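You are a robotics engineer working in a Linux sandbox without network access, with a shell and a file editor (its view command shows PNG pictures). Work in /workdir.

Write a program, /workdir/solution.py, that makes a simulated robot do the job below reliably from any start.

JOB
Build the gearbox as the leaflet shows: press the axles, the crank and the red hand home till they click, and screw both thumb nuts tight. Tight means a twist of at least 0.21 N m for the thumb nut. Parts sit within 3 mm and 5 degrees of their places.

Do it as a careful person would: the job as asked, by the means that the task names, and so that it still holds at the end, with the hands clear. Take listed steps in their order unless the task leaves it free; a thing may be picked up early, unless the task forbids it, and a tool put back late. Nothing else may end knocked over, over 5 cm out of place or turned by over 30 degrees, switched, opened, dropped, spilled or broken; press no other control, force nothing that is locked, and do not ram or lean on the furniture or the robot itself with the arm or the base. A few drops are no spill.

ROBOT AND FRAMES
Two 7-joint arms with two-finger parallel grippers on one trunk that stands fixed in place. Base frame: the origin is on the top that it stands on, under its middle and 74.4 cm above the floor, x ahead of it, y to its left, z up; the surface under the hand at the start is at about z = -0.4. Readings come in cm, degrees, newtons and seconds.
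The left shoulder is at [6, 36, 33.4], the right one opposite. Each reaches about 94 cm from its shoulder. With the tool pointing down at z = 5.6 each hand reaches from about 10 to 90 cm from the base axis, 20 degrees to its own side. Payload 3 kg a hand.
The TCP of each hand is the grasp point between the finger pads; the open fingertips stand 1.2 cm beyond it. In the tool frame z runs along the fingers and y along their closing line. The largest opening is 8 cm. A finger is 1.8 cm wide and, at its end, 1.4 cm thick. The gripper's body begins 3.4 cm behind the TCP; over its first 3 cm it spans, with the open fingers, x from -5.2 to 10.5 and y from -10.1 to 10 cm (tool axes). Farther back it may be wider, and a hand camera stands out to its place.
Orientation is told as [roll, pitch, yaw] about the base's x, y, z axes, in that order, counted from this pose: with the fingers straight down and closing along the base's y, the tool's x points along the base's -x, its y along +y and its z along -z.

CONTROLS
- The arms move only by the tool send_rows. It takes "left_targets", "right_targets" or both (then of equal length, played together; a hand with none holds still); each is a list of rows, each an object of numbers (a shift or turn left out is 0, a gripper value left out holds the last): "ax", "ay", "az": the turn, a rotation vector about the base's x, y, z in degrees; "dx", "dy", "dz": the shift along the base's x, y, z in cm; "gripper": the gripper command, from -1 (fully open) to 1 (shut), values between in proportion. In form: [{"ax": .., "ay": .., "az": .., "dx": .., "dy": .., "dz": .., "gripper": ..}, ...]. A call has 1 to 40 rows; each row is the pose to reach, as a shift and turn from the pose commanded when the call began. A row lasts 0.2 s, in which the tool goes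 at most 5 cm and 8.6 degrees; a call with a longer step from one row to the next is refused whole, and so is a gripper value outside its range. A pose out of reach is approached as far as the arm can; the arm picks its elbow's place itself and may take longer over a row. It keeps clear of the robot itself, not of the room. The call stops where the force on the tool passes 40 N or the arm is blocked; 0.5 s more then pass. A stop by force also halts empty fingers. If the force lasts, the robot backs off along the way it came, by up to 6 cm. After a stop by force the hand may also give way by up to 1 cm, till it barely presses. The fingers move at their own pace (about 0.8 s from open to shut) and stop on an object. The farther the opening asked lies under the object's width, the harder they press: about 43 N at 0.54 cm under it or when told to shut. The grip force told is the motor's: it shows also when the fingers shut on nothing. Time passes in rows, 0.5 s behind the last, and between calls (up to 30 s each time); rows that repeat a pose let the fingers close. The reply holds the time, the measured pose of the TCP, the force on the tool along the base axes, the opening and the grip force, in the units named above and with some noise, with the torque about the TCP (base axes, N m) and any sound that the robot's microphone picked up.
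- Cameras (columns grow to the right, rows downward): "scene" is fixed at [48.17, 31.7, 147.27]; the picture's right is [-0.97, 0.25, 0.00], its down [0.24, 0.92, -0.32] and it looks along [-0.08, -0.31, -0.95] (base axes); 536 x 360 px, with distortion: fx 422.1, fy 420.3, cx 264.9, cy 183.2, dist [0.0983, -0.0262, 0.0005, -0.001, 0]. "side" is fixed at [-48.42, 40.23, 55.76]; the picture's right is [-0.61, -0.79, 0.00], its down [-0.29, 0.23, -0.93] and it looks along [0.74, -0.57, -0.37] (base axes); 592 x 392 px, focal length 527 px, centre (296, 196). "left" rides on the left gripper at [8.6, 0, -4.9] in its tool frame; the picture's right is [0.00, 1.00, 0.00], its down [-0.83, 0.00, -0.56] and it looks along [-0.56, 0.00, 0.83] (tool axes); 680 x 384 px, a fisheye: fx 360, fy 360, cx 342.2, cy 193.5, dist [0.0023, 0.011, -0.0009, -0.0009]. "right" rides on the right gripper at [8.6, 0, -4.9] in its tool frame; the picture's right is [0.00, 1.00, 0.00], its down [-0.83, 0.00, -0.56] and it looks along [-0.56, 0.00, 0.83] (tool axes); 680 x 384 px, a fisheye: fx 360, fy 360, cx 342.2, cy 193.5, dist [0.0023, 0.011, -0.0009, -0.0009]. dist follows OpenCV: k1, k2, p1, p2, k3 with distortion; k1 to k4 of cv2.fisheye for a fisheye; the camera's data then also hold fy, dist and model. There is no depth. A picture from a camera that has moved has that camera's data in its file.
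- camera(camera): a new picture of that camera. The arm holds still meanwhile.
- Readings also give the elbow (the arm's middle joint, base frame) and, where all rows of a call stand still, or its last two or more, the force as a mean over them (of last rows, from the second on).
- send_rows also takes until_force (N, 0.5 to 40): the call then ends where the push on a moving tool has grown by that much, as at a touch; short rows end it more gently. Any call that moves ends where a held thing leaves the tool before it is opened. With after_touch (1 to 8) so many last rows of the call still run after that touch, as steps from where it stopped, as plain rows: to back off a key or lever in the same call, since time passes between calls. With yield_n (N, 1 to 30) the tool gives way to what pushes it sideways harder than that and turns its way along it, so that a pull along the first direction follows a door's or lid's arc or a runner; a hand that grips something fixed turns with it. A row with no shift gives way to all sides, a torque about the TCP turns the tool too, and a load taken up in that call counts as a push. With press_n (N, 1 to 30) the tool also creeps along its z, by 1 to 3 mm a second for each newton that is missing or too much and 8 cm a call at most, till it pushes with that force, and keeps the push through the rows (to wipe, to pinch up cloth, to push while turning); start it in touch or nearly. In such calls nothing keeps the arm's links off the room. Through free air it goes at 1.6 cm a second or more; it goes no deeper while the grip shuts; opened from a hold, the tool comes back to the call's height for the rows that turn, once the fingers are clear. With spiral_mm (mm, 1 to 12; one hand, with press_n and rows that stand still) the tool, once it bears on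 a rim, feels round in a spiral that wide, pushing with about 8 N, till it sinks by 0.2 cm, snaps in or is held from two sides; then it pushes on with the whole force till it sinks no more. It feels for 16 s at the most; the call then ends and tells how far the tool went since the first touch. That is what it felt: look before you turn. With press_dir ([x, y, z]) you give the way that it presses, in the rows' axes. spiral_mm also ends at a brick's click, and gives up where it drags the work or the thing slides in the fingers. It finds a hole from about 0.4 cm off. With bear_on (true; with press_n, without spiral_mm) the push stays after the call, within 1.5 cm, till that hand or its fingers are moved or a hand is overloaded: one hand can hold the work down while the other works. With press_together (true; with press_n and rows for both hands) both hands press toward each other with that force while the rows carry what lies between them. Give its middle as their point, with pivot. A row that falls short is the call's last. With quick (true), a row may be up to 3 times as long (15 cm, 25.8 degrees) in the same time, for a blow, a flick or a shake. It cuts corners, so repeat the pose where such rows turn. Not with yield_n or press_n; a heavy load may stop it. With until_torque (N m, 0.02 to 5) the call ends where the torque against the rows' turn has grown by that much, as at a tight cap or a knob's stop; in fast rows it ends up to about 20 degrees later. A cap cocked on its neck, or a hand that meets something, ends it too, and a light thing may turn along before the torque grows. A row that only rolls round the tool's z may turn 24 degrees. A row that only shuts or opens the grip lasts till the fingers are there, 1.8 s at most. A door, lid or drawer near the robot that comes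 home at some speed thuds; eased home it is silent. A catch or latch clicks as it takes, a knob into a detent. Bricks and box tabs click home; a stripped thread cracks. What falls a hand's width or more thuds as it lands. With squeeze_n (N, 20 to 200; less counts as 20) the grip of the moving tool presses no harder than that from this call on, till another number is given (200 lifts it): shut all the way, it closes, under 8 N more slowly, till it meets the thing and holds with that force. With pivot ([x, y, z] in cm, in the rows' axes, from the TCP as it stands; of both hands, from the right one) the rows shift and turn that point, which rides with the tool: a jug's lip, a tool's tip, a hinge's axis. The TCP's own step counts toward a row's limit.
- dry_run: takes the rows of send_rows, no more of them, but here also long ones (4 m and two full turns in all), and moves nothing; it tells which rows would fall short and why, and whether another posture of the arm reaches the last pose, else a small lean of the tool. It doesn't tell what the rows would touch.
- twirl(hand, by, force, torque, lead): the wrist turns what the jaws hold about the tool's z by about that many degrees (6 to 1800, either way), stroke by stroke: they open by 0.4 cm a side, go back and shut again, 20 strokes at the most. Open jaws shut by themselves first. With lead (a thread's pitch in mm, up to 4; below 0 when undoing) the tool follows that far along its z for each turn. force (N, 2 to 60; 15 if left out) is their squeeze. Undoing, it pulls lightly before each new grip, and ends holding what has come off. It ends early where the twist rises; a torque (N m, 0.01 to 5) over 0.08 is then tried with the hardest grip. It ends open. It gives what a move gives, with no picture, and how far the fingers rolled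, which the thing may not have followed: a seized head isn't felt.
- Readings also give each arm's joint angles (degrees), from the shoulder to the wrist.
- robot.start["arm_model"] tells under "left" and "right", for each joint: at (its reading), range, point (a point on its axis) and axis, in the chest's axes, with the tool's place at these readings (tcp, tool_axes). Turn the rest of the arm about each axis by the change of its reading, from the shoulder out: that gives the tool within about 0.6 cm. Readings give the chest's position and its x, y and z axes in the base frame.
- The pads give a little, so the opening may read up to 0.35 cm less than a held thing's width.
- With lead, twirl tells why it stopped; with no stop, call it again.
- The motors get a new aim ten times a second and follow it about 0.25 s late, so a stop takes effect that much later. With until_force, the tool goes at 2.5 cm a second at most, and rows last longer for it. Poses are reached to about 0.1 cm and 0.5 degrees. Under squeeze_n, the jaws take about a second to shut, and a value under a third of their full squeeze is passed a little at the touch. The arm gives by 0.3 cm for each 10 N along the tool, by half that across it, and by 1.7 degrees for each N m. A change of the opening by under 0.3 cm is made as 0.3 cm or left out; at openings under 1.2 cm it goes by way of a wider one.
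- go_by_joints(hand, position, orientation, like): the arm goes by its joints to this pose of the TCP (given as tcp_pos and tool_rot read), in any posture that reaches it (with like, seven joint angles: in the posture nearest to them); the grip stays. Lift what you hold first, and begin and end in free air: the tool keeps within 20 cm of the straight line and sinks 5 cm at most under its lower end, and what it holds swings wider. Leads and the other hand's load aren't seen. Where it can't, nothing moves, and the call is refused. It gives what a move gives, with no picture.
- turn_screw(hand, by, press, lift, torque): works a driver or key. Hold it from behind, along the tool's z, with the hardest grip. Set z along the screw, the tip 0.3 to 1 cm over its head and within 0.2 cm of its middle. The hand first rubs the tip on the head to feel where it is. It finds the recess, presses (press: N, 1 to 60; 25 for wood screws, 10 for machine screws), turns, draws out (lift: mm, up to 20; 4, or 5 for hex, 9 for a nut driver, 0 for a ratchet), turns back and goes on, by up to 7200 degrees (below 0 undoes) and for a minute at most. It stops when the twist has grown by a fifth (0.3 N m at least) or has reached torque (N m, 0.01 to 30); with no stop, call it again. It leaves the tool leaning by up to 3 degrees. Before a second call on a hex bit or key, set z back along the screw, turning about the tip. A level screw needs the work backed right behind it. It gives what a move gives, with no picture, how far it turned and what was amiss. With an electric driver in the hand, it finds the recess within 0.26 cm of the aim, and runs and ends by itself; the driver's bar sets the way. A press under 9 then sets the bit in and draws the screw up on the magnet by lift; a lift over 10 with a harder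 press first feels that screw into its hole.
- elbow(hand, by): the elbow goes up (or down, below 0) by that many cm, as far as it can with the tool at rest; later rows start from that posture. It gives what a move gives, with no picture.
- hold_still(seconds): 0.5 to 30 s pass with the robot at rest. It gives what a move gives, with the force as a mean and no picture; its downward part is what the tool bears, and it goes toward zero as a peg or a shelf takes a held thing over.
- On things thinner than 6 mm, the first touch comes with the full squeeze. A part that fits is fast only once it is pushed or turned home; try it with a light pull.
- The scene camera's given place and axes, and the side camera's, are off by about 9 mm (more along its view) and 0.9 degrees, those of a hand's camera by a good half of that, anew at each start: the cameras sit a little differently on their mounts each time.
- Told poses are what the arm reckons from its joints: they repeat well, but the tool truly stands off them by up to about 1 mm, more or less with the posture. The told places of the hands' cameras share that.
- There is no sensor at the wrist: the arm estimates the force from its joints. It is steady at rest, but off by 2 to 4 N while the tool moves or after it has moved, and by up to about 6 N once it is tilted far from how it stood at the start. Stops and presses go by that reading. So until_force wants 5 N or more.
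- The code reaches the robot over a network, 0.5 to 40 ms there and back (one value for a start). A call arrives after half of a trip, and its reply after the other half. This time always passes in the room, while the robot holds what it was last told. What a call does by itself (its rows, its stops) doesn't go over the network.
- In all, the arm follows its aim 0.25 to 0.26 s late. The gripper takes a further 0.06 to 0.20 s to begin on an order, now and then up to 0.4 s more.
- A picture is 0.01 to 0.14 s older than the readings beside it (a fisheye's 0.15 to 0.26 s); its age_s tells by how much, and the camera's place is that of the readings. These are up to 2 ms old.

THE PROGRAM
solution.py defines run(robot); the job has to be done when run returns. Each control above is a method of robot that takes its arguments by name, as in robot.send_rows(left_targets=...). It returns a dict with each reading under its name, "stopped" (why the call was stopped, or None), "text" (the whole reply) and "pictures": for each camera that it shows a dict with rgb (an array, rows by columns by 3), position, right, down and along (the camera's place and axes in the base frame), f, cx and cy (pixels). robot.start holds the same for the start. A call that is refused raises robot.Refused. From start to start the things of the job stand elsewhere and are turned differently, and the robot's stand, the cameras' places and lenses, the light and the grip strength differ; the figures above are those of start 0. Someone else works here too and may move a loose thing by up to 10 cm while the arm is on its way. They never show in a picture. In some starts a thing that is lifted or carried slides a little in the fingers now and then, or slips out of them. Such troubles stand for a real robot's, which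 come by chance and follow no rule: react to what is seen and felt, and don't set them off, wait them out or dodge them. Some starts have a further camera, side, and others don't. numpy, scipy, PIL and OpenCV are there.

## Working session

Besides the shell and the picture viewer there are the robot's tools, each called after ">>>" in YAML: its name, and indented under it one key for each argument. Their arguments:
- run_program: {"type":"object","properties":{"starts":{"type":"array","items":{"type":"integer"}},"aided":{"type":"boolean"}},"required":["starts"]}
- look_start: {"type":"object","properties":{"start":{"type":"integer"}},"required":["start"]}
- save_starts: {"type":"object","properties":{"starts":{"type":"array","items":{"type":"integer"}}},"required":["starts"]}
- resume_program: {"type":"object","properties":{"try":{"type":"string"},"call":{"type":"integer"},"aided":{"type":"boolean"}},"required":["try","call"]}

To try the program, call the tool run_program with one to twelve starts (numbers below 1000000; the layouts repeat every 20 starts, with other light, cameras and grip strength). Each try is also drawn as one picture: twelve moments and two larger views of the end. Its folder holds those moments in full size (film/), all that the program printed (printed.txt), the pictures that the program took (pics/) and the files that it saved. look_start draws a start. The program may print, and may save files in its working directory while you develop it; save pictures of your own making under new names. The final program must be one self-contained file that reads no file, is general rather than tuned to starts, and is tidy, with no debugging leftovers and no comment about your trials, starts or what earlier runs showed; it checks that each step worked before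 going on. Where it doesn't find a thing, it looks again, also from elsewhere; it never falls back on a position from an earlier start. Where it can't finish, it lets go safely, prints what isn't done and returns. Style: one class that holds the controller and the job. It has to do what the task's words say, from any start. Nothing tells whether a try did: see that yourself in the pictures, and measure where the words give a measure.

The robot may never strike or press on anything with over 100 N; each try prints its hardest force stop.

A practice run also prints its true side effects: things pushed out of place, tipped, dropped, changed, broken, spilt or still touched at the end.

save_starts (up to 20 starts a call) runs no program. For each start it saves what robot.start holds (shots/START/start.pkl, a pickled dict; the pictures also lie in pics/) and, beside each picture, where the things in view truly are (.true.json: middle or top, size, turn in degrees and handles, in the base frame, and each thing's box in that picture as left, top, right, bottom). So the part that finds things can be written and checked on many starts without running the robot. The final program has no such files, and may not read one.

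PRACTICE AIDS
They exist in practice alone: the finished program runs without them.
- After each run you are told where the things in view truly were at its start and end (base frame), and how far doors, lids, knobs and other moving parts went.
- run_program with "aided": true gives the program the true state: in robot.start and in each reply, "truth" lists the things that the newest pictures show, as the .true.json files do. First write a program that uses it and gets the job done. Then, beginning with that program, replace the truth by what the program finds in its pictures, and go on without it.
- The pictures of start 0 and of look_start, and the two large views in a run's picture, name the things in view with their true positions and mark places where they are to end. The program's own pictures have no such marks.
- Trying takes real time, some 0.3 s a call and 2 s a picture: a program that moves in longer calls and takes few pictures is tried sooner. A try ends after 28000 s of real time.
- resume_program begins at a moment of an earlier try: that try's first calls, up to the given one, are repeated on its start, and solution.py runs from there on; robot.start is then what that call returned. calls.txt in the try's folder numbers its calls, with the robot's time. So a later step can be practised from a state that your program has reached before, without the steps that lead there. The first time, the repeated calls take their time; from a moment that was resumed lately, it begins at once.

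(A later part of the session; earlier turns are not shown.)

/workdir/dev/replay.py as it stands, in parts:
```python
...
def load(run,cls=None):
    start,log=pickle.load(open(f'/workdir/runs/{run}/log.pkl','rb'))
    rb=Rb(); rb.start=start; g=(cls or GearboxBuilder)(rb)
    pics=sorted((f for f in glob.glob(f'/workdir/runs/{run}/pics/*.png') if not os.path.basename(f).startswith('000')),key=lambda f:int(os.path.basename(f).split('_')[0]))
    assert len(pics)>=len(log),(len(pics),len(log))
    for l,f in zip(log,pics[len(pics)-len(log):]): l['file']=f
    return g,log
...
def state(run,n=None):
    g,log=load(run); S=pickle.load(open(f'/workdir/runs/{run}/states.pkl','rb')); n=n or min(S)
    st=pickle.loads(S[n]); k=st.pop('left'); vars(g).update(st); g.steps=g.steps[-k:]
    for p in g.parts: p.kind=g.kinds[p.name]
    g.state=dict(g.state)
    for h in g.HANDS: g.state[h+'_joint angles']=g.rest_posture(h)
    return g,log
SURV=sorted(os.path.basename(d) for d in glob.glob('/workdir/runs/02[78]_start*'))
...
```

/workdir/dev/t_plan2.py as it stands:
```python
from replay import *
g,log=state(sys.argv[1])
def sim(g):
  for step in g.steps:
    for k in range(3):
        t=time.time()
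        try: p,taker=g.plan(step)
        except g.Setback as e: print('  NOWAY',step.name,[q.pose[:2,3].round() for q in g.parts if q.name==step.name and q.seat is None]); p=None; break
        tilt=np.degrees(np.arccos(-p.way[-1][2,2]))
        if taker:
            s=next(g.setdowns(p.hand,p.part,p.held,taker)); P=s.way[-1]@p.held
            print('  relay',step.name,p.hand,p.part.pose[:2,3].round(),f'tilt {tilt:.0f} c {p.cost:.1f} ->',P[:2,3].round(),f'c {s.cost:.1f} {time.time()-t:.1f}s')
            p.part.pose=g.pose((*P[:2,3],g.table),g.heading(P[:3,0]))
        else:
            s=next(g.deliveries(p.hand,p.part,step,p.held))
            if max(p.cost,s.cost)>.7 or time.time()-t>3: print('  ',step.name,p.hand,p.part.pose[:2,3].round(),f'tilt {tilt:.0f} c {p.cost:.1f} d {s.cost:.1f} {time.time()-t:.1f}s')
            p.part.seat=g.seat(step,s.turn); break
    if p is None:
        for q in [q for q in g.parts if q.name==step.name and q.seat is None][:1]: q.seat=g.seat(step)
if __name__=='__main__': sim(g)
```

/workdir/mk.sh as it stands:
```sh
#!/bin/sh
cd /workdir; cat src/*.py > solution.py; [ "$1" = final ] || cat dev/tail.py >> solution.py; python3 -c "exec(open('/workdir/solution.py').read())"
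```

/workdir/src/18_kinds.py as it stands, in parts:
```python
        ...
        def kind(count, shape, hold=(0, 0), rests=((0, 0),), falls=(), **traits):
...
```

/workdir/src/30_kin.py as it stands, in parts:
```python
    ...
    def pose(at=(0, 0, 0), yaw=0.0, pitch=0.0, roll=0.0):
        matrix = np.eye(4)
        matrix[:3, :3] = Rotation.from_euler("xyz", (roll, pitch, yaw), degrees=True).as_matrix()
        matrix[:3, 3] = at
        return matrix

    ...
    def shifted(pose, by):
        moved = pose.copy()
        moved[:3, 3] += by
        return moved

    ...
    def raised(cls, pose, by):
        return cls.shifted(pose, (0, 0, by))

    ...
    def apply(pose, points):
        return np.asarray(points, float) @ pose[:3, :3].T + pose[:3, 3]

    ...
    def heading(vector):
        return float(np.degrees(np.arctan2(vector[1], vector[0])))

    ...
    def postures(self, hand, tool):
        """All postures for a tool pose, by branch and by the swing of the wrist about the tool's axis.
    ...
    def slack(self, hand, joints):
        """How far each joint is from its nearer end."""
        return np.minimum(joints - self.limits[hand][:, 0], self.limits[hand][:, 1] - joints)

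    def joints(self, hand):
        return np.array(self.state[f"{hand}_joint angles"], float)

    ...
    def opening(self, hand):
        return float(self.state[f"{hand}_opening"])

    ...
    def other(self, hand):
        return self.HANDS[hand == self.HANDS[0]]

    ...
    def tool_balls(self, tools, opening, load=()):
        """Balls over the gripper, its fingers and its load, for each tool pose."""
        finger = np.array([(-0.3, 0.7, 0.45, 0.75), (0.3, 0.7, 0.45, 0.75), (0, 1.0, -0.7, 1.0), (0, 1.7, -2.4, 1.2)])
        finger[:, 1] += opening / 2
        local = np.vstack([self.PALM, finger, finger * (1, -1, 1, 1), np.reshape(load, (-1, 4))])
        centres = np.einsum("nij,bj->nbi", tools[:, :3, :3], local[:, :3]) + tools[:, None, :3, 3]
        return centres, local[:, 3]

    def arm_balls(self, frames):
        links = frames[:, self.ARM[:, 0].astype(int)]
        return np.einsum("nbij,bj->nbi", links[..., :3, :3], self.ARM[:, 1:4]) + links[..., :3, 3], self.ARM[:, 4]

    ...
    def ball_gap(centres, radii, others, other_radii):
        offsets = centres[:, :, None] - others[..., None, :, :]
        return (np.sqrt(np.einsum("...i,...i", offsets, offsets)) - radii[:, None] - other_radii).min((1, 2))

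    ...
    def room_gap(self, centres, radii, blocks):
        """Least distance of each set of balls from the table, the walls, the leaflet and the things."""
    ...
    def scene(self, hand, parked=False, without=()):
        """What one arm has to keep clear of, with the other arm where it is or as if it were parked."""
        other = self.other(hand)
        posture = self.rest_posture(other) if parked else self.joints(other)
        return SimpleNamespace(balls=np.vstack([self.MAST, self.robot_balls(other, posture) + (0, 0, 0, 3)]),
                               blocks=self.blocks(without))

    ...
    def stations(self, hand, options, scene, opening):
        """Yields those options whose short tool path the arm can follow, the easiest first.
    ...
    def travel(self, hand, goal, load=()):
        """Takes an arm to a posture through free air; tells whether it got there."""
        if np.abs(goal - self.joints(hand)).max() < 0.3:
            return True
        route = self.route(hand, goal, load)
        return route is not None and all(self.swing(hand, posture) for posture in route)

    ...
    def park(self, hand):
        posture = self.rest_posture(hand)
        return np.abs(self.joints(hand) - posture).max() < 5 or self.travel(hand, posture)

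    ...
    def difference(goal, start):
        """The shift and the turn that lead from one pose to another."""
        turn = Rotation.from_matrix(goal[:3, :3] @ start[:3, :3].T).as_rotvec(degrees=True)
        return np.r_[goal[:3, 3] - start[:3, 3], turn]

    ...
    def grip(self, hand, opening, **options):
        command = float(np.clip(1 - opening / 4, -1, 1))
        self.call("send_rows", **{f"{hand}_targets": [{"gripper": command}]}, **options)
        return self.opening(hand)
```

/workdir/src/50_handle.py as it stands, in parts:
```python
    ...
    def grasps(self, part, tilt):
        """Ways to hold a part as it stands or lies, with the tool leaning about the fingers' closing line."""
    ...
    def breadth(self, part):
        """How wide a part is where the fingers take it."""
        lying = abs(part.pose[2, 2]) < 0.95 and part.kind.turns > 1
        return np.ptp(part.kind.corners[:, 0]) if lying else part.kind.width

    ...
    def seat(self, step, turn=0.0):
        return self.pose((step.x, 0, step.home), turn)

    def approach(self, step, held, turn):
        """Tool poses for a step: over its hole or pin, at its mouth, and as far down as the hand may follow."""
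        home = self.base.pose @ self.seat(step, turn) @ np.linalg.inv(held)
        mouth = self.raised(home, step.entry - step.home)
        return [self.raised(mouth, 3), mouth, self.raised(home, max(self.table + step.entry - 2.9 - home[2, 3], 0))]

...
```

```bash
cd /workdir && cat dev/off.py; ls runs/029_start57 runs/029_start57/film; ls v data; tail -30 runs/029_start57/printed.txt | cut -c1-250
```

```text
import pickle,numpy as np,sys,cv2,glob,time
sys.path.insert(0,'/workdir/dev')
np.set_printoptions(suppress=True,linewidth=200,precision=3)
exec(''.join(open(f).read() for f in sorted(glob.glob('/workdir/src/*.py'))))
STARTS=[s for s in range(20) if s!=9]
class Rb:
    class Refused(Exception): pass
def blank(st=None):
    g=GearboxBuilder.__new__(GearboxBuilder); g.seating={h:np.eye(4) for h in g.HANDS}
    return g
def data(s): return pickle.load(open(f'/workdir/data/views{s}.pkl','rb'))
PAL=dict(grey=(200,200,200),blue=(0,0,255),green=(0,200,0),brown=(140,60,140),orange=(255,130,0),red=(255,0,0),brass=(255,255,0),black=(0,130,130))
def classes(g,v):
    im=np.zeros_like(v.rgb); im[g.mask(v,'wood')>0]=(50,40,30)
    for c,col in PAL.items(): im[g.mask(v,c)>0]=col
    return im
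def sheet(ims,cols,out='/workdir/v/a.png',scale=1):
    h=max(i.shape[0] for i in ims); w=max(i.shape[1] for i in ims)
    W=np.zeros((h*((len(ims)+cols-1)//cols),w*cols,3),'uint8')
    for i,im in enumerate(ims): W[i//cols*h:i//cols*h+im.shape[0],i%cols*w:i%cols*w+im.shape[1]]=im
    if scale!=1: W=cv2.resize(W,None,fx=scale,fy=scale,interpolation=cv2.INTER_AREA if scale<1 else cv2.INTER_CUBIC)
    cv2.imwrite(out,W[...,::-1])
def draw(g,v,shape,pose,im=None,k=1,col=(0,255,0),reach=None):
    im=cv2.resize(v.rgb,None,fx=k,fy=k,interpolation=cv2.INTER_CUBIC) if im is None else im
    cam=np.linalg.inv(pose)@g.camera(v)
    def dots(P,c):
        for p in ((P+.5)*k-.5).round().astype(int):
            if 0<=p[0]<im.shape[1] and 0<=p[1]<im.shape[0]: im[p[1],p[0]]=c
    for c,sol in shape.items(): dots(g.outline(v,sol,cam)[1],col)
    if reach:
        e=g.edges(v,shape,cam,reach); dots(e[e[:,8]>.5][:,5:7],(255,0,255))
    return im
def crop(g,v,shape,pose,size=240,reach=None,pad=8,text='',frame=None,gain=True):
    P=g.project(v,g.apply(pose,np.vstack([np.vstack(s) for s in (frame or shape).values()])))
    c=(P.min(0)+P.max(0))/2; half=np.ptp(P,axis=0).max()/2+pad; k=size/2/half
    im=cv2.warpAffine(v.rgb,np.array([[k,0,size/2-k*c[0]],[0,k,size/2-k*c[1]]]),(size,size),flags=cv2.INTER_CUBIC)
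    if gain: im=np.clip(im*(110/max(im.mean(),20)),0,255).astype('uint8')
    cam=np.linalg.inv(pose)@g.camera(v)
    def dots(P,col):
        for p in ((P-c)*k+size/2).round().astype(int):
            if 0<=p[0]<size and 0<=p[1]<size: im[p[1],p[0]]=col
    for cc,sol in shape.items(): dots(g.outline(v,sol,cam)[1],(0,255,255))
    if reach:
        e=g.edges(v,shape,cam,reach); dots(e[e[:,8]>.5][:,5:7],(255,0,255))
    im=im[::-1,::-1].copy(); cv2.putText(im,text,(2,11),0,.38,(255,255,255)); return im
from scipy.spatial import cKDTree
def measure(g,groups,fn,q,free,spread,reaches=(3,3,2,2),verbose=True):
    """groups: list of [views,pose]; poses float by spread; q[free] shared."""
    q=np.array(q,float); sp=np.array(spread,float); idx=np.flatnonzero(sp>0)
    for reach in reaches:
        A=np.eye(len(free))*1.; b=np.zeros(len(free)); allr=[]
        for G in groups:
            Jq=[];Jp=[];R=[]
            for v in G[0]:
                cam=np.linalg.inv(G[1])@g.camera(v)
                for c in fn(q):
                    e=g.edges(v,{c:fn(q)[c]},cam,reach); e=e[e[:,8]>.5]
                    if not len(e): continue
                    def d(qq):
                        _,P,N=g.outline(v,fn(qq)[c],cam); k=cKDTree(P).query(e[:,5:7])[1]; return ((P[k]-e[:,5:7])*N[k]).sum(1)
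                    r=-e[:,7]; R.append(r); cols=[]
                    for j in free:
                        dq=np.zeros(len(q)); dq[j]=.04
                        same=all(np.array_equal(x,y) for x,y in zip(fn(q+dq)[c],fn(q)[c]))
                        cols.append(r*0 if same else (d(q+dq)-d(q-dq))/.08)
                    Jq.append(np.array(cols).T); cols=[]
                    for j in idx:
                        by=np.zeros(6); by[j]=1e-3
                        cols.append((((g.project(v,e[:,:3],np.linalg.inv(g.nudged(G[1],by))@g.camera(v))-e[:,5:7])*e[:,3:5]).sum(1)-r)/1e-3)
                    Jp.append(np.array(cols).T)
            if not R: G[2:]=[None]; continue
            Jq=np.vstack(Jq);Jp=np.vstack(Jp);R=np.concatenate(R); w=1/(1+(R/(reach/3))**2); allr.append(R)
            Hpp=np.linalg.inv(Jp.T*w@Jp+np.diag(10/sp[idx]**2)); Hqp=Jq.T*w@Jp
            A+=Jq.T*w@Jq-Hqp@Hpp@Hqp.T; b+=Jq.T@(w*R)-Hqp@Hpp@(Jp.T@(w*R)); G[2:]=[(Hpp,Hqp,Jp.T@(w*R))]
        dq=-np.linalg.solve(A,b); q[free]+=dq
        for G in groups:
            if G[2] is None: continue
            Hpp,Hqp,gp=G[2]; by=np.zeros(6); by[idx]=-Hpp@(gp+Hqp.T@dq); G[1]=g.nudged(G[1],by)
        if verbose: print(q.round(3),np.median(abs(np.concatenate(allr))).round(3))
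    return q
def crop2(g,v,shape,pose,size=120,text='',pad=8,reach=None):
    u=SimpleNamespace(**{**vars(v),'rgb':classes(g,v)}); return np.vstack([crop(g,v,{},pose,size,None,pad,text,shape),crop(g,u,shape,pose,size,None,pad,gain=False)])
runs/029_start57:
calls.txt
film
film.png
log.pkl
pics
printed.txt
solution.py
states.pkl

runs/029_start57/film:
00_0s.png
01_24s.png
02_43s.png
03_71s.png
04_109s.png
05_137s.png
06_164s.png
07_205s.png
08_256s.png
09_321s.png
10_377s.png
11_465s.png
data:
calib.pkl
dry.pkl
id.pkl
parts.pkl
views0.pkl
views1.pkl
views10.pkl
views11.pkl
views12.pkl
views13.pkl
views14.pkl
views15.pkl
views16.pkl
views17.pkl
views18.pkl
views19.pkl
views2.pkl
views3.pkl
views4.pkl
views5.pkl
views6.pkl
views7.pkl
views8.pkl

v:
a.png
b.png
leaf0.png
leaf1.png
leaf2.png
scenes0.png
scenes1.png
    #301 look
    #302 l go_b  [17.6  67.96 33.03] [-0.1 36.2 70.3] F [ 0.7 -0.1 -0.1] Tz -0.19 op 3.6 0.0  
    #304 look
    #305 l go_b  [31.54 36.03 69.34] [ 0.  10.   0.1] F [ 2.   0.1 -0.3] Tz -0.05 op 3.6 0.0  
    #306 r go_b  [17.15 -1.75 33.01] [-0.1 36.2 72. ] F [0.6 0.1 0.7] Tz 0.12 op 4.51 0.1  
    #308 look
    #309 r go_b  [ 32.04 -14.18  32.99] [-0.1 39.8 40. ] F [ 0.6 -0.1  0.7] Tz 0.19 op 4.51 0.1  
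    #311 look
    #312 r go_b  [39.71 -7.76 33.03] [ 0.1  5.2 40. ] F [ 0.1 -1.   0.1] Tz -0.03 op 4.51 0.1  
    #314 look
    #315 r go_b  [ 49.95 -33.77  33.  ] [0. 5. 3.] F [1.7 2.3 1.4] Tz -0.04 op 4.51 0.0  
    #317 look
    #318 r go_b  [ 40.01 -34.23  33.  ] [-0.2 40.   3. ] F [ 1.5  0.1 -0.4] Tz 0.14 op 4.51 0.1  
    #320 look
part base [29.6  10.88 -0.05] 0.98
part nut [ 30.62 -24.83  -0.05] 0.97
part green gear [ 29.6  -15.51  -0.08] 0.95
part short collar [ 43.86 -33.49  -0.05] 0.93
part ring [ 25.25 -35.95  -0.05] 0.93
part medium collar [17.21 -0.17 -0.05] 0.92
part holder [22.38 41.09 -0.11] 0.9
part bridge [40.3  11.79 -0.06] 0.89
part crank [37.03 36.37  1.04] 0.89
part sleeve [17.35  8.16 -0.07] 0.69
part axle [23.48 35.19  0.49] 0.9
part axle [22.75 39.13  0.49] 0.9
part axle [22.01 43.06  0.49] 0.9
part axle [21.28 46.99  0.49] 0.9
END real 526
                                                                                                                                                                                                                                                          
```

View /workdir/start0/pics/000_scene.png

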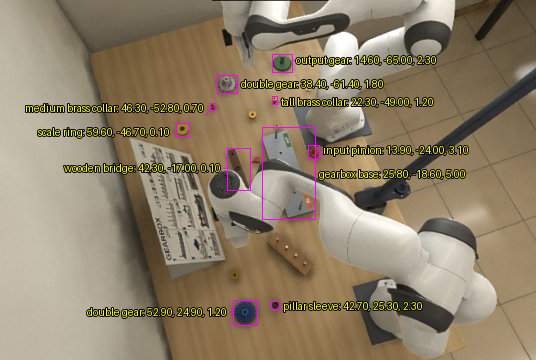

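```bash
cd /workdir/dev && cat >> replay.py <<'E'
def layout(run):
    g,log=state(run)
    g.parts=[r for r in pickle.load(open('/workdir/data/id.pkl','rb')) if r[0]==run][0][1]
    for p in g.parts: p.kind=g.kinds[p.name]
    g.base=[p for p in g.parts if p.name=='base'][0]
    g.steps=[SimpleNamespace(name=n,x=x,entry=e,home=h,how=w) for n,x,e,h,w in g.STEPS]
    return g
E
cat > t_plan3.py <<'E'
from replay import *
from multiprocessing import Pool
import io,contextlib
src=open('t_plan2.py').read(); exec(src[src.index('def sim'):src.index("if __name__")])
def one(r):
    b=io.StringIO(); t=time.time()
    with contextlib.redirect_stdout(b):
        g=layout(r); print(r,'base',g.base.pose[:2,3].round(),round(g.heading(g.base.pose[:3,0]))); sim(g); print('  time',round(time.time()-t))
    return b.getvalue()
if __name__=='__main__':
    for o in Pool(2).imap(one,[r for r in SURV if len(sys.argv)<2 or r[9:] in sys.argv[1:]]): print(o,end='',flush=True)
E
OMP_NUM_THREADS=1 timeout 570 python3 t_plan3.py > /tmp/p3.txt 2>&1; grep -E "base|NOWAY|crank|red hand|time" /tmp/p3.txt
```

```text
<string>:7: RuntimeWarning: invalid value encountered in arccos
027_start20 base [ 26. -19.] -88
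  NOWAY crank [array([36., -4.])]
   red hand left [ 35. -27.] tilt 0 c 0.7 d 1.8 0.1s
  time 13
027_start21 base [29.  3.] -94
  NOWAY crank [array([11., 26.])]
   red hand left [ 51. -21.] tilt 0 c 0.1 d 1.2 0.1s
  time 16
027_start22 base [ 26. -21.] -109
  NOWAY sleeve [array([ 46., -46.])]
  NOWAY nut [array([30., 28.])]
  NOWAY crank [array([51., -7.])]
  relay red hand right [ 52. -31.] tilt 0 c 0.1 -> [34.  2.] c 0.1 0.1s
   red hand left [34.  2.] tilt 0 c 0.1 d 1.4 0.1s
  time 11
027_start23 base [31. 15.] -90
  relay crank left [38. 48.] tilt 6 c 0.3 -> [46. -4.] c 0.8 0.1s
  relay red hand right [20.  5.] tilt 20 c 2.9 -> [43. -4.] c 0.1 0.2s
   red hand right [43. -4.] tilt 0 c 0.1 d 1.2 0.1s
  time 12
027_start24 base [30. 17.] 77
  relay crank left [50. 37.] tilt 6 c 0.4 -> [49. -7.] c 1.0 0.2s
   red hand right [60. -6.] tilt 0 c 0.1 d 1.2 0.1s
  time 12
<string>:7: RuntimeWarning: invalid value encountered in arccos
027_start25 base [32. 21.] -97
  relay crank left [49. 74.] tilt 6 c 0.3 -> [55. -1.] c 0.9 0.6s
   red hand right [46. -4.] tilt 0 c 0.1 d 1.2 0.1s
  time 13
027_start26 base [20. 12.] -119
  NOWAY sleeve [array([56., 59.])]
  relay crank left [47. 46.] tilt 6 c 0.6 -> [31.  2.] c 0.7 0.3s
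   crank right [31.  2.] tilt 0 c 0.2 d 0.7 0.1s
   red hand right [42.  1.] tilt 0 c 0.1 d 1.2 0.1s
  time 12
027_start27 base [29. 21.] -81
  NOWAY blue gear [array([12., 47.])]
  NOWAY sleeve [array([50.,  8.]), array([46., 23.])]
  NOWAY nut [array([44., 43.]), array([ 42., -15.])]
  relay crank left [39. 50.] tilt 6 c 0.4 -> [52.  5.] c 0.8 0.3s
   crank right [52.  5.] tilt 0 c 0.1 d 2.0 0.1s
   red hand right [47. 15.] tilt 0 c 0.1 d 1.2 0.1s
  time 15
027_start28 base [31. 23.] -86
  NOWAY nut [array([14., 46.])]
  relay crank left [48. 62.] tilt 6 c 0.3 -> [55.  8.] c 0.8 0.3s
   crank right [55.  8.] tilt 0 c 0.1 d 1.8 0.1s
   red hand right [52. 23.] tilt 0 c 0.1 d 1.2 0.1s
  time 14
027_start30 base [31.  9.] -80
  NOWAY bridge [array([41., 10.])]
  relay crank left [41. 56.] tilt 32 c 1.0 -> [40. 56.] c 0.9 0.5s
   crank left [40. 56.] tilt 0 c 0.1 d 1.3 0.1s
   red hand right [ 58. -12.] tilt 0 c 0.1 d 1.2 0.1s
  time 15
027_start31 base [25. 24.] -130
  NOWAY short collar [array([ 8., 19.]), array([13., 28.])]
  NOWAY short collar [array([13., 28.])]
  NOWAY tall collar [array([ 6., 14.])]
  NOWAY white gear [array([12.,  2.])]
  NOWAY sleeve [array([ -0., -14.])]
  NOWAY nut [array([-12.,   7.])]
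  relay crank left [57. 60.] tilt 6 c 0.3 -> [28.  8.] c 0.7 0.3s
   crank right [28.  8.] tilt 0 c 0.2 d 2.0 0.0s
   red hand right [31. -6.] tilt 0 c 0.2 d 1.4 0.1s
  time 20
027_start32 base [32. 24.] -95
  NOWAY pinion [array([ 7., 49.])]
  relay crank left [45. 46.] tilt 6 c 0.8 -> [55. -1.] c 0.9 0.1s
   red hand left [51. 36.] tilt 0 c 0.2 d 1.5 0.1s
  time 15
028_start33 base [19.  6.] 97
  NOWAY medium collar [array([ 16., -26.])]
  NOWAY sleeve [array([23., 28.])]
  NOWAY nut [array([47., 20.])]
  relay crank left [51. 44.] tilt 6 c 0.3 -> [34.  2.] c 0.7 0.5s
   crank left [34.  2.] tilt 0 c 0.2 d 0.8 0.1s
  relay red hand left [48. 36.] tilt 0 c 0.1 -> [34.  2.] c 0.1 0.1s
   red hand right [34.  2.] tilt 0 c 0.2 d 1.2 0.1s
  time 13
028_start34 base [16.  2.] -99
  NOWAY axle [array([17., 27.]), array([18., 31.]), array([19., 35.])]
  NOWAY axle [array([18., 31.]), array([19., 35.])]
  NOWAY axle [array([19., 35.])]
  NOWAY green gear [array([  1., -14.])]
  relay crank left [43. 28.] tilt 6 c 0.8 -> [43. 23.] c 0.8 0.3s
   red hand left [ 25. -16.] tilt 0 c 0.2 d 1.2 0.1s
  time 23
028_start35 base [26.  4.] -88
  NOWAY crank [array([52., 44.])]
   red hand right [48. 11.] tilt 0 c 0.1 d 1.2 0.1s
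  time 18
028_start36 base [29.  1.] -94
  NOWAY medium collar [array([ 14., -29.])]
  NOWAY bridge [array([39.,  4.])]
  relay crank left [30. 43.] tilt 24 c 1.1 -> [40. 47.] c 0.5 0.4s
   red hand left [50.  7.] tilt 0 c 0.1 d 1.2 0.1s
  time 17
028_start37 base [30. 11.] -88
  NOWAY bridge [array([40., 12.])]
  NOWAY crank [array([37., 36.])]
   red hand right [ 44. -15.] tilt 0 c 0.1 d 1.2 0.2s
  time 14
028_start38 base [ 28. -10.] -87
  NOWAY short collar [array([ 20., -27.])]
  NOWAY bridge [array([37., -6.])]
  relay crank left [37. 23.] tilt 6 c 0.4 -> [40. 23.] c 0.8 0.5s
  relay red hand right [ 40. -41.] tilt 0 c 0.1 -> [ 49. -19.] c 0.1 0.2s
   red hand left [ 49. -19.] tilt 0 c 0.1 d 1.2 0.1s
  time 15
028_start39 base [31.  4.] 81
  NOWAY sleeve [array([ 18., -31.])]
  NOWAY crank [array([51., 13.])]
   red hand left [45. -2.] tilt 0 c 0.1 d 1.3 0.1s
  time 15
```

```bash
cd /workdir/dev && cat > why.py <<'E'
from replay import *
def parts_of(g,hand,joints,scene,opening):
    self=g
    frames = self.frames(hand, joints)
    arm, arm_radii = self.arm_balls(frames)
    tool, tool_radii = self.tool_balls(frames[:, -1], opening)
    link = self.ARM[:, 0]
    trunk, outer, wrist = link <= 2, link >= 3, link >= 5
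    fixed = scene.balls[:, :3], scene.balls[:, 3]
    return np.array([self.room_gap(tool, tool_radii, scene.blocks) - 0.2,self.room_gap(arm[:, outer], arm_radii[outer], scene.blocks) - 1.5,self.ball_gap(tool, tool_radii, arm[:, trunk], arm_radii[trunk]) - 1.6,self.ball_gap(arm[:, wrist], arm_radii[wrist], arm[:, trunk], arm_radii[trunk]) - 2.0,self.ball_gap(tool, tool_radii, *fixed) - 0.8,self.ball_gap(arm[:, outer], arm_radii[outer], *fixed) - 1.5]).T
N=['tool-room','arm-room','tool-trunk','wrist-trunk','tool-fixed','arm-fixed']
def why(g,hand,option,scene,opening):
    c,r=g.tool_balls(np.array(option.way),opening); a=g.room_gap(c,r,scene.blocks).min(); b=g.room_gap(c,r,()).min()
    if a<.2: return ('room' if b<.2 else 'things'),a
    for w in option.way[::-1]:
        J,sw=g.postures(hand,w); ok=(g.slack(hand,J).min(1)>1.5)&(J[:,3]>38)&(abs(J[:,4])<110)
        if not ok.any(): return 'noIK',0
        cl=parts_of(g,hand,J[ok],scene,opening); k=cl.min(1).argmax()
        if cl[k].min()<0: return N[cl[k].argmin()],cl[k].min()
    return 'ok',-abs(sw[ok][cl.min(1)>0]).min()
def tally(g,h,opts,scene,op):
    d={}
    for o in opts:
        k,v=why(g,h,o,scene,op); d.setdefault(k,[]).append(v)
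    return ' '.join(f'{k}x{len(v)}({max(v):.1f})' for k,v in d.items())
def upto(g,name,nth=0):
    for step in g.steps:
        q=[q for q in g.parts if q.name==step.name and q.seat is None]
        if step.name==name: break
        if q: q[0].seat=g.seat(step)
    return q
if __name__=='__main__':
  for arg in sys.argv[1:]:
    n,name=arg.split(':'); g=layout([r for r in SURV if r[9:]==n][0]); q=upto(g,name)
    print(arg,'base',g.base.pose[:3,3].round(1),round(g.heading(g.base.pose[:3,0])))
    for part in q:
      for tilt in ((0,20,-20,40,-40) if part.pose[2,2]>.95 else (-24,-6,32,50)):
        print('  pick',part.pose[:3,3].round(),tilt,' | '.join(tally(g,h,g.grasps(part,tilt),g.scene(h,True,[part]),g.breadth(part)+.7) for h in g.HANDS))
    for step in [s for s in g.steps if s.name==name]:
        held=np.linalg.inv(g.raised(g.DOWN,part.kind.grip+g.PAD))
        print('  put',g.apply(g.base.pose,(step.x,0,0))[:2].round(),' | '.join(tally(g,h,[SimpleNamespace(way=g.approach(step,held,t)) for t in range(0,360,15)],g.scene(h,True,[part]),part.kind.width+1) for h in g.HANDS))
E
OMP_NUM_THREADS=1 python3 why.py 22:sleeve 27:nut 26:sleeve 21:crank 35:crank 39:crank; python3 -c "
from replay import *
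g=layout(SURV[0]); print(g.limits, g.shoulder)"
```

```text
22:sleeve base [ 25.9 -21.2  -0.6] -109
  pick [ 52. -24.  -1.] 0 okx24(-0.0) | okx24(-0.0)
  pick [ 52. -24.  -1.] 20 okx15(-0.0) noIKx9(0.0) | okx24(-0.0)
  pick [ 52. -24.  -1.] -20 okx14(-0.0) noIKx7(0.0) roomx3(-0.1) | okx21(-0.0) roomx3(-0.1)
  pick [ 52. -24.  -1.] 40 noIKx11(0.0) arm-roomx2(-0.5) okx11(-0.0) | okx15(-0.0) arm-roomx5(-0.5) noIKx4(0.0)
  pick [ 52. -24.  -1.] -40 arm-roomx1(-0.5) noIKx7(0.0) okx9(-0.0) thingsx2(-0.3) roomx5(0.2) | arm-roomx1(-0.5) okx12(-0.0) thingsx2(-0.3) roomx5(0.2) noIKx4(0.0)
  pick [ 46. -46.  -1.] 0 noIKx24(0.0) | okx24(-0.0)
  pick [ 46. -46.  -1.] 20 noIKx24(0.0) | okx24(-0.0)
  pick [ 46. -46.  -1.] -20 noIKx24(0.0) | okx24(-0.0)
  pick [ 46. -46.  -1.] 40 noIKx24(0.0) | okx19(-0.0) noIKx5(0.0)
  pick [ 46. -46.  -1.] -40 noIKx24(0.0) | okx19(-0.0) noIKx5(0.0)
  put [31. -8.] okx24(-0.0) | okx24(-0.0)
  put [ 21. -35.] tool-fixedx24(-1.9) | noIKx24(0.0)
27:nut base [29.1 21.3 -0.3] -81
  pick [44. 43. -0.] 0 okx24(-0.0) | noIKx24(0.0)
  pick [44. 43. -0.] 20 okx24(-0.0) | noIKx24(0.0)
  pick [44. 43. -0.] -20 okx22(-0.0) thingsx2(-0.2) | noIKx22(0.0) thingsx2(-0.2)
  pick [44. 43. -0.] 40 arm-roomx5(-1.3) okx14(-0.0) noIKx5(0.0) | noIKx21(0.0) arm-roomx3(-2.2)
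  pick [44. 43. -0.] -40 roomx24(-1.7) | roomx24(-1.7)
  pick [ 42. -15.  -0.] 0 okx24(-0.0) | okx24(-0.0)
  pick [ 42. -15.  -0.] 20 okx24(-0.0) | okx24(-0.0)
  pick [ 42. -15.  -0.] -20 okx24(-0.0) | okx24(-0.0)
  pick [ 42. -15.  -0.] 40 okx21(-0.0) arm-roomx1(-2.2) noIKx2(0.0) | okx19(-0.0) noIKx5(0.0)
  pick [ 42. -15.  -0.] -40 roomx24(-1.7) | roomx24(-1.7)
  put [27. 36.] noIKx24(0.0) | arm-fixedx20(-0.7) tool-fixedx4(-0.8)
  put [31.  7.] okx24(-0.0) | okx24(-0.0)
26:sleeve base [19.6 12.  -0.3] -119
  pick [37. -4. -0.] 0 okx24(-0.0) | okx24(-0.0)
  pick [37. -4. -0.] 20 okx24(-0.0) | okx24(-0.0)
  pick [37. -4. -0.] -20 okx24(-0.0) | okx24(-0.0)
  pick [37. -4. -0.] 40 okx21(-0.0) noIKx3(0.0) | okx19(-0.0) noIKx4(0.0) arm-fixedx1(-0.6)
  pick [37. -4. -0.] -40 arm-fixedx3(-0.9) okx18(-0.0) noIKx3(0.0) | noIKx4(0.0) okx19(-0.0) arm-fixedx1(-0.6)
  pick [56. 59. -0.] 0 okx24(-0.0) | noIKx24(0.0)
  pick [56. 59. -0.] 20 okx24(-0.0) | noIKx24(0.0)
  pick [56. 59. -0.] -20 okx24(-0.0) | noIKx24(0.0)
  pick [56. 59. -0.] 40 okx21(-0.0) noIKx3(0.0) | noIKx24(0.0)
  pick [56. 59. -0.] -40 okx20(-0.0) noIKx3(0.0) thingsx1(0.1) | noIKx23(0.0) thingsx1(0.1)
  put [27. 25.] noIKx22(0.0) wrist-trunkx2(-0.7) | okx23(-5.0) arm-fixedx1(-0.8)
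  put [13. -1.] tool-fixedx24(-0.8) | tool-fixedx24(-0.8)
21:crank base [28.7  2.7 -0.8] -94
  pick [11. 26.  0.] -24 noIKx1(0.0) | tool-fixedx1(-2.3)
  pick [11. 26.  0.] -6 noIKx1(0.0) | tool-fixedx1(-4.2)
  pick [11. 26.  0.] 32 tool-trunkx1(-1.7) | tool-fixedx1(-3.9)
  pick [11. 26.  0.] 50 arm-fixedx1(-0.8) | noIKx1(0.0)
  put [29. 11.] okx24(-0.0) | okx24(-0.0)
35:crank base [26.4  3.6 -0.8] -88
  pick [52. 44.  0.] -24 roomx1(-6.1) | roomx1(-6.1)
  pick [52. 44.  0.] -6 roomx1(-4.9) | roomx1(-4.9)
  pick [52. 44.  0.] 32 roomx1(-2.6) | roomx1(-2.6)
  pick [52. 44.  0.] 50 roomx1(-4.4) | roomx1(-4.4)
  put [26. 12.] okx24(-0.0) | okx24(-0.0)
39:crank base [31.   3.8 -0.7] 81
  pick [51. 13.  0.] -24 roomx1(-4.3) | roomx1(-4.3)
  pick [51. 13.  0.] -6 roomx1(-2.2) | roomx1(-2.2)
  pick [51. 13.  0.] 32 roomx1(0.0) | roomx1(0.0)
  pick [51. 13.  0.] 50 roomx1(-4.0) | roomx1(-4.0)
  put [30. -4.] okx24(-0.0) | okx24(-0.0)
{'left': array([[-164.,  164.],
       [ -99.,   99.],
       [-164.,  164.],
       [   6.,  174.],
       [-164.,  164.],
       [ -33.,  179.],
       [-209.,  119.]]), 'right': array([[-164.,  164.],
       [ -99.,   99.],
       [-164.,  164.],
       [   6.,  174.],
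       [-164.,  164.],
       [ -33.,  179.],
       [-209.,  119.]])} {'left': array([ 6.  , 36.01, 33.41]), 'right': array([  6.  , -35.99,  33.41])}
```

```bash
cd /workdir && cp dev/fresh.py dev/fresh_drop.py && cat > dev/fresh.py <<'E'
import pickle
self.steps=[self.steps[i] for i in (0,3,4,7,8,11,12,13,14,15,18,19,16,17)]
if self.base.pose[1,3]<-15:
    self.steps=[]; R=[]
    def dry(h,a,b,yaw,pitch=0):
        T=self.pose(a,yaw,pitch)@self.DOWN
        hi=self.raised(T,max(18-a[2],0))
        s=next(self.stations(h,[SimpleNamespace(way=[hi],cost=0)],self.scene(h),self.opening(h)),None)
        if not s or not self.travel(h,s.joints): print('no station',a,yaw); return
        P=[self.shifted(T,(np.array(b)-a)*k/39) for k in range(40)]
        rows=[dict(zip(("dx","dy","dz","ax","ay","az"),self.difference(p,self.aim[h]).tolist())) for p in P]
        r=self.robot.dry_run(**{h+'_targets':rows}); print('DRY',h,a,b,yaw,pitch,r['text'][:400])
        R.append((h,P,self.joints(h),self.joints(self.other(h)),{k:v for k,v in r.items() if k!='pictures'}))
    self.park('right'); self.grip('left',4)
    for yaw in range(0,360,45):
        for z in (3,12):
            dry('left',(30,-30,z),(10,-35,z),yaw); dry('left',(30,-12,z),(10,-32,z),yaw); dry('left',(25,0,z),(5,0,z),yaw); dry('left',(18,-14,z),(-2,-14,z),yaw)
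        dry('left',(30,-10,20),(30,-45,30),yaw); dry('left',(30,-10,30),(30,-40,40),yaw)
    pickle.dump(R,open('dry.pkl','wb'))
E
./mk.sh
```

```text
(no output)
```

>>> run_program:
  starts: [22,23,24,25]
  aided: true

```text
start 22: the program ran to its end; ended at 269 s after 242 calls; force stops 0; side effects: none; picture: runs/030_start22/film.png
truly, at the start (base frame, cm): gearbox base middle [25.9, -21.2, 4.8], turned -109.0 degrees; short brass collar middle [43.5, -35.8, -0.1], turned 85.0 degrees; short brass collar middle [58.2, -42.9, -0.1], turned 158.0 degrees; medium brass collar middle [44.3, -31.5, 0.4], turned 14.0 degrees; tall brass collar middle [32.0, -52.7, 1.0], turned -60.0 degrees; input pinion middle [26.1, 9.2, 2.8], turned 46.0 degrees; double gear middle [18.0, -53.2, 1.5], turned 48.0 degrees; double gear middle [46.6, 15.2, 1.0], turned 88.0 degrees; output gear middle [37.8, -66.9, 2.0], turned -134.0 degrees; pillar sleeve middle [51.9, -24.0, 2.0], turned -114.0 degrees; pillar sleeve middle [45.9, -46.4, 2.0], turned 135.0 degrees; wooden bridge middle [42.0, -11.9, -0.1], turned -91.0 degrees; scale ring middle [34.1, -44.0, -0.2], turned 145.0 degrees; steel axle middle [16.7, 11.5, 3.7], turned -176.0 degrees; steel axle middle [17.0, 7.5, 3.7], turned -176.0 degrees; steel axle middle [17.2, 3.5, 3.7], turned -176.0 degrees
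truly, at the end (base frame, cm): gearbox base middle [25.9, -21.2, 4.8], turned -109.0 degrees; short brass collar middle [43.5, -35.8, -0.1], turned 85.0 degrees; short brass collar middle [58.2, -42.9, -0.1], turned 158.0 degrees; medium brass collar middle [44.3, -31.5, 0.4], turned 14.0 degrees; tall brass collar middle [32.0, -52.7, 1.0], turned -60.0 degrees; input pinion middle [26.1, 9.2, 2.8], turned 46.0 degrees; double gear middle [18.0, -53.2, 1.5], turned 48.0 degrees; double gear middle [46.6, 15.2, 1.0], turned 88.0 degrees; output gear middle [37.8, -66.9, 2.0], turned -134.0 degrees; pillar sleeve middle [51.9, -24.0, 2.0], turned -114.0 degrees; pillar sleeve middle [45.9, -46.4, 2.0], turned 135.0 degrees; wooden bridge middle [42.0, -11.9, -0.1], turned -91.0 degrees; scale ring middle [34.1, -44.0, -0.2], turned 145.0 degrees; steel axle middle [16.7, 11.5, 3.7], turned -176.0 degrees; steel axle middle [17.0, 7.5, 3.7], turned -176.0 degrees; steel axle middle [17.2, 3.5, 3.7], turned -176.0 degrees

start 23: the program ran to its end; ended at 285 s after 200 calls; force stops 0; side effects: none; picture: runs/030_start23/film.png
truly, at the start (base frame, cm): gearbox base middle [30.6, 15.5, 5.2], turned -90.0 degrees; short brass collar middle [27.1, -5.3, 0.3], turned 91.0 degrees; short brass collar middle [31.8, -12.1, 0.3], turned -19.0 degrees; medium brass collar middle [15.0, 15.3, 0.8], turned 174.0 degrees; tall brass collar middle [35.9, -34.9, 1.4], turned -66.0 degrees; input pinion middle [52.6, 29.9, 3.2], turned -142.0 degrees; double gear middle [40.0, -13.2, 1.9], turned 19.0 degrees; double gear middle [7.1, 52.0, 1.4], turned -153.0 degrees; output gear middle [46.1, -24.4, 2.4], turned 13.0 degrees; pillar sleeve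 middle [48.9, 46.9, 2.5], turned 0.0 degrees; pillar sleeve middle [38.9, 13.7, 2.5], turned -69.0 degrees; wooden bridge middle [43.9, 19.5, 0.3], turned -91.0 degrees; scale ring middle [54.8, -12.8, 0.2], turned 128.0 degrees; steel axle middle [27.1, 50.5, 4.1], turned -177.0 degrees; steel axle middle [27.2, 46.5, 4.1], turned -177.0 degrees; steel axle middle [27.4, 42.5, 4.1], turned -177.0 degrees
truly, at the end (base frame, cm): gearbox base middle [30.6, 15.5, 5.2], turned -90.0 degrees; short brass collar middle [30.7, 23.7, 2.3], turned 61.0 degrees; short brass collar middle [31.8, -12.1, 0.3], turned -19.0 degrees; medium brass collar middle [15.0, 15.3, 0.8], turned 174.0 degrees; tall brass collar middle [42.1, -32.3, 1.4], turned -66.0 degrees; input pinion middle [52.6, 29.9, 3.2], turned -142.0 degrees; double gear middle [40.0, -13.2, 1.9], turned 19.0 degrees; double gear middle [7.1, 52.0, 1.4], turned -153.0 degrees; output gear middle [46.1, -24.4, 2.4], turned 13.0 degrees; pillar sleeve middle [48.9, 46.9, 2.5], turned 0.0 degrees; pillar sleeve middle [38.9, 13.7, 2.5], turned -69.0 degrees; wooden bridge middle [43.9, 19.5, 0.3], turned -91.0 degrees; scale ring middle [54.8, -12.8, 0.2], turned 128.0 degrees; steel axle middle [30.6, 7.3, 4.4], turned -71.0 degrees; steel axle middle [27.2, 46.4, 4.1], turned -178.0 degrees; steel axle middle [27.4, 42.4, 4.1], turned -178.0 degrees

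start 24: the program ran to its end; ended at 201 s after 165 calls; force stops 0; side effects: none; picture: runs/030_start24/film.png
truly, at the start (base frame, cm): gearbox base middle [29.8, 17.0, 4.7], turned 77.0 degrees; short brass collar middle [20.5, -31.4, -0.2], turned -161.0 degrees; short brass collar middle [48.2, -7.8, -0.2], turned -118.0 degrees; medium brass collar middle [33.2, -29.4, 0.3], turned 142.0 degrees; tall brass collar middle [32.5, -7.6, 0.9], turned -2.0 degrees; input pinion middle [50.5, 16.6, 2.7], turned 115.0 degrees; double gear middle [22.4, -8.2, 1.4], turned 47.0 degrees; double gear middle [28.0, 48.8, 0.9], turned 65.0 degrees; output gear middle [11.7, -23.5, 1.9], turned -120.0 degrees; pillar sleeve middle [54.3, 55.3, 1.9], turned -96.0 degrees; pillar sleeve middle [36.9, -16.3, 1.9], turned -117.0 degrees; wooden bridge middle [42.1, 13.3, -0.2], turned -96.0 degrees; scale ring middle [44.7, -22.2, -0.3], turned -10.0 degrees; steel axle middle [40.1, 49.7, 3.6], turned 168.0 degrees; steel axle middle [39.3, 45.8, 3.6], turned 168.0 degrees; steel axle middle [38.5, 41.8, 3.6], turned 168.0 degrees
truly, at the end (base frame, cm): gearbox base middle [29.8, 17.0, 4.7], turned 77.0 degrees; short brass collar middle [20.5, -31.4, -0.2], turned -161.0 degrees; short brass collar middle [53.3, -4.2, -0.2], turned -113.0 degrees; medium brass collar middle [33.2, -29.4, 0.3], turned 142.0 degrees; tall brass collar middle [32.5, -7.6, 0.9], turned -2.0 degrees; input pinion middle [50.5, 16.6, 2.7], turned 115.0 degrees; double gear middle [22.4, -8.2, 1.4], turned 47.0 degrees; double gear middle [28.0, 48.8, 0.9], turned 65.0 degrees; output gear middle [11.7, -23.5, 1.9], turned -120.0 degrees; pillar sleeve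 middle [54.3, 55.3, 1.9], turned -96.0 degrees; pillar sleeve middle [36.9, -16.3, 1.9], turned -117.0 degrees; wooden bridge middle [42.1, 13.3, -0.2], turned -96.0 degrees; scale ring middle [44.7, -22.2, -0.3], turned -10.0 degrees; steel axle middle [27.9, 9.0, 3.8], turned 122.0 degrees; steel axle middle [39.3, 45.8, 3.6], turned 168.0 degrees; steel axle middle [38.5, 41.8, 3.6], turned 168.0 degrees

start 25: the program ran to its end; ended at 615 s after 453 calls; force stops 0; side effects: none; picture: runs/030_start25/film.png
truly, at the start (base frame, cm): gearbox base middle [32.2, 21.3, 4.7], turned -97.0 degrees; short brass collar middle [33.5, -16.3, -0.2], turned 73.0 degrees; short brass collar middle [20.8, 26.0, -0.2], turned 25.0 degrees; medium brass collar middle [59.3, 7.0, 0.4], turned -9.0 degrees; tall brass collar middle [9.4, 20.1, 0.9], turned -91.0 degrees; input pinion middle [30.8, 70.8, 2.8], turned -78.0 degrees; double gear middle [29.7, -2.3, 1.5], turned -81.0 degrees; double gear middle [38.7, 60.5, 0.9], turned -52.0 degrees; output gear middle [10.4, -10.5, 2.0], turned -178.0 degrees; pillar sleeve middle [51.1, 57.9, 2.0], turned -26.0 degrees; pillar sleeve middle [21.5, -15.4, 2.0], turned -165.0 degrees; wooden bridge middle [45.5, 23.5, -0.2], turned -94.0 degrees; scale ring middle [47.0, -11.0, -0.2], turned 14.0 degrees; steel axle middle [14.2, 64.5, 3.7], turned -146.0 degrees; steel axle middle [16.4, 61.2, 3.7], turned -146.0 degrees; steel axle middle [18.6, 57.9, 3.7], turned -146.0 degrees
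truly, at the end (base frame, cm): gearbox base middle [32.2, 21.3, 4.7], turned -97.0 degrees; short brass collar middle [33.4, 29.4, 1.8], turned -177.0 degrees; short brass collar middle [20.8, 26.0, -0.2], turned 25.0 degrees; medium brass collar middle [59.3, 7.0, 0.4], turned -9.0 degrees; tall brass collar middle [31.2, 13.2, 2.9], turned -93.0 degrees; input pinion middle [33.3, 29.5, 5.8], turned -165.0 degrees; double gear middle [29.7, -2.3, 1.5], turned -81.0 degrees; double gear middle [38.7, 60.5, 0.9], turned -52.0 degrees; output gear middle [31.2, 13.2, 7.2], turned -106.0 degrees; pillar sleeve middle [30.3, 6.9, 4.0], turned -52.0 degrees; pillar sleeve middle [34.1, 35.7, 4.0], turned -167.0 degrees; wooden bridge middle [32.3, 21.4, 7.2], turned -97.0 degrees; scale ring middle [31.2, 13.2, 8.1], turned 68.0 degrees; steel axle middle [33.3, 29.4, 3.9], turned 128.0 degrees; steel axle middle [31.2, 13.2, 3.9], turned 143.0 degrees; steel axle middle [18.6, 57.9, 3.7], turned -146.0 degrees
```

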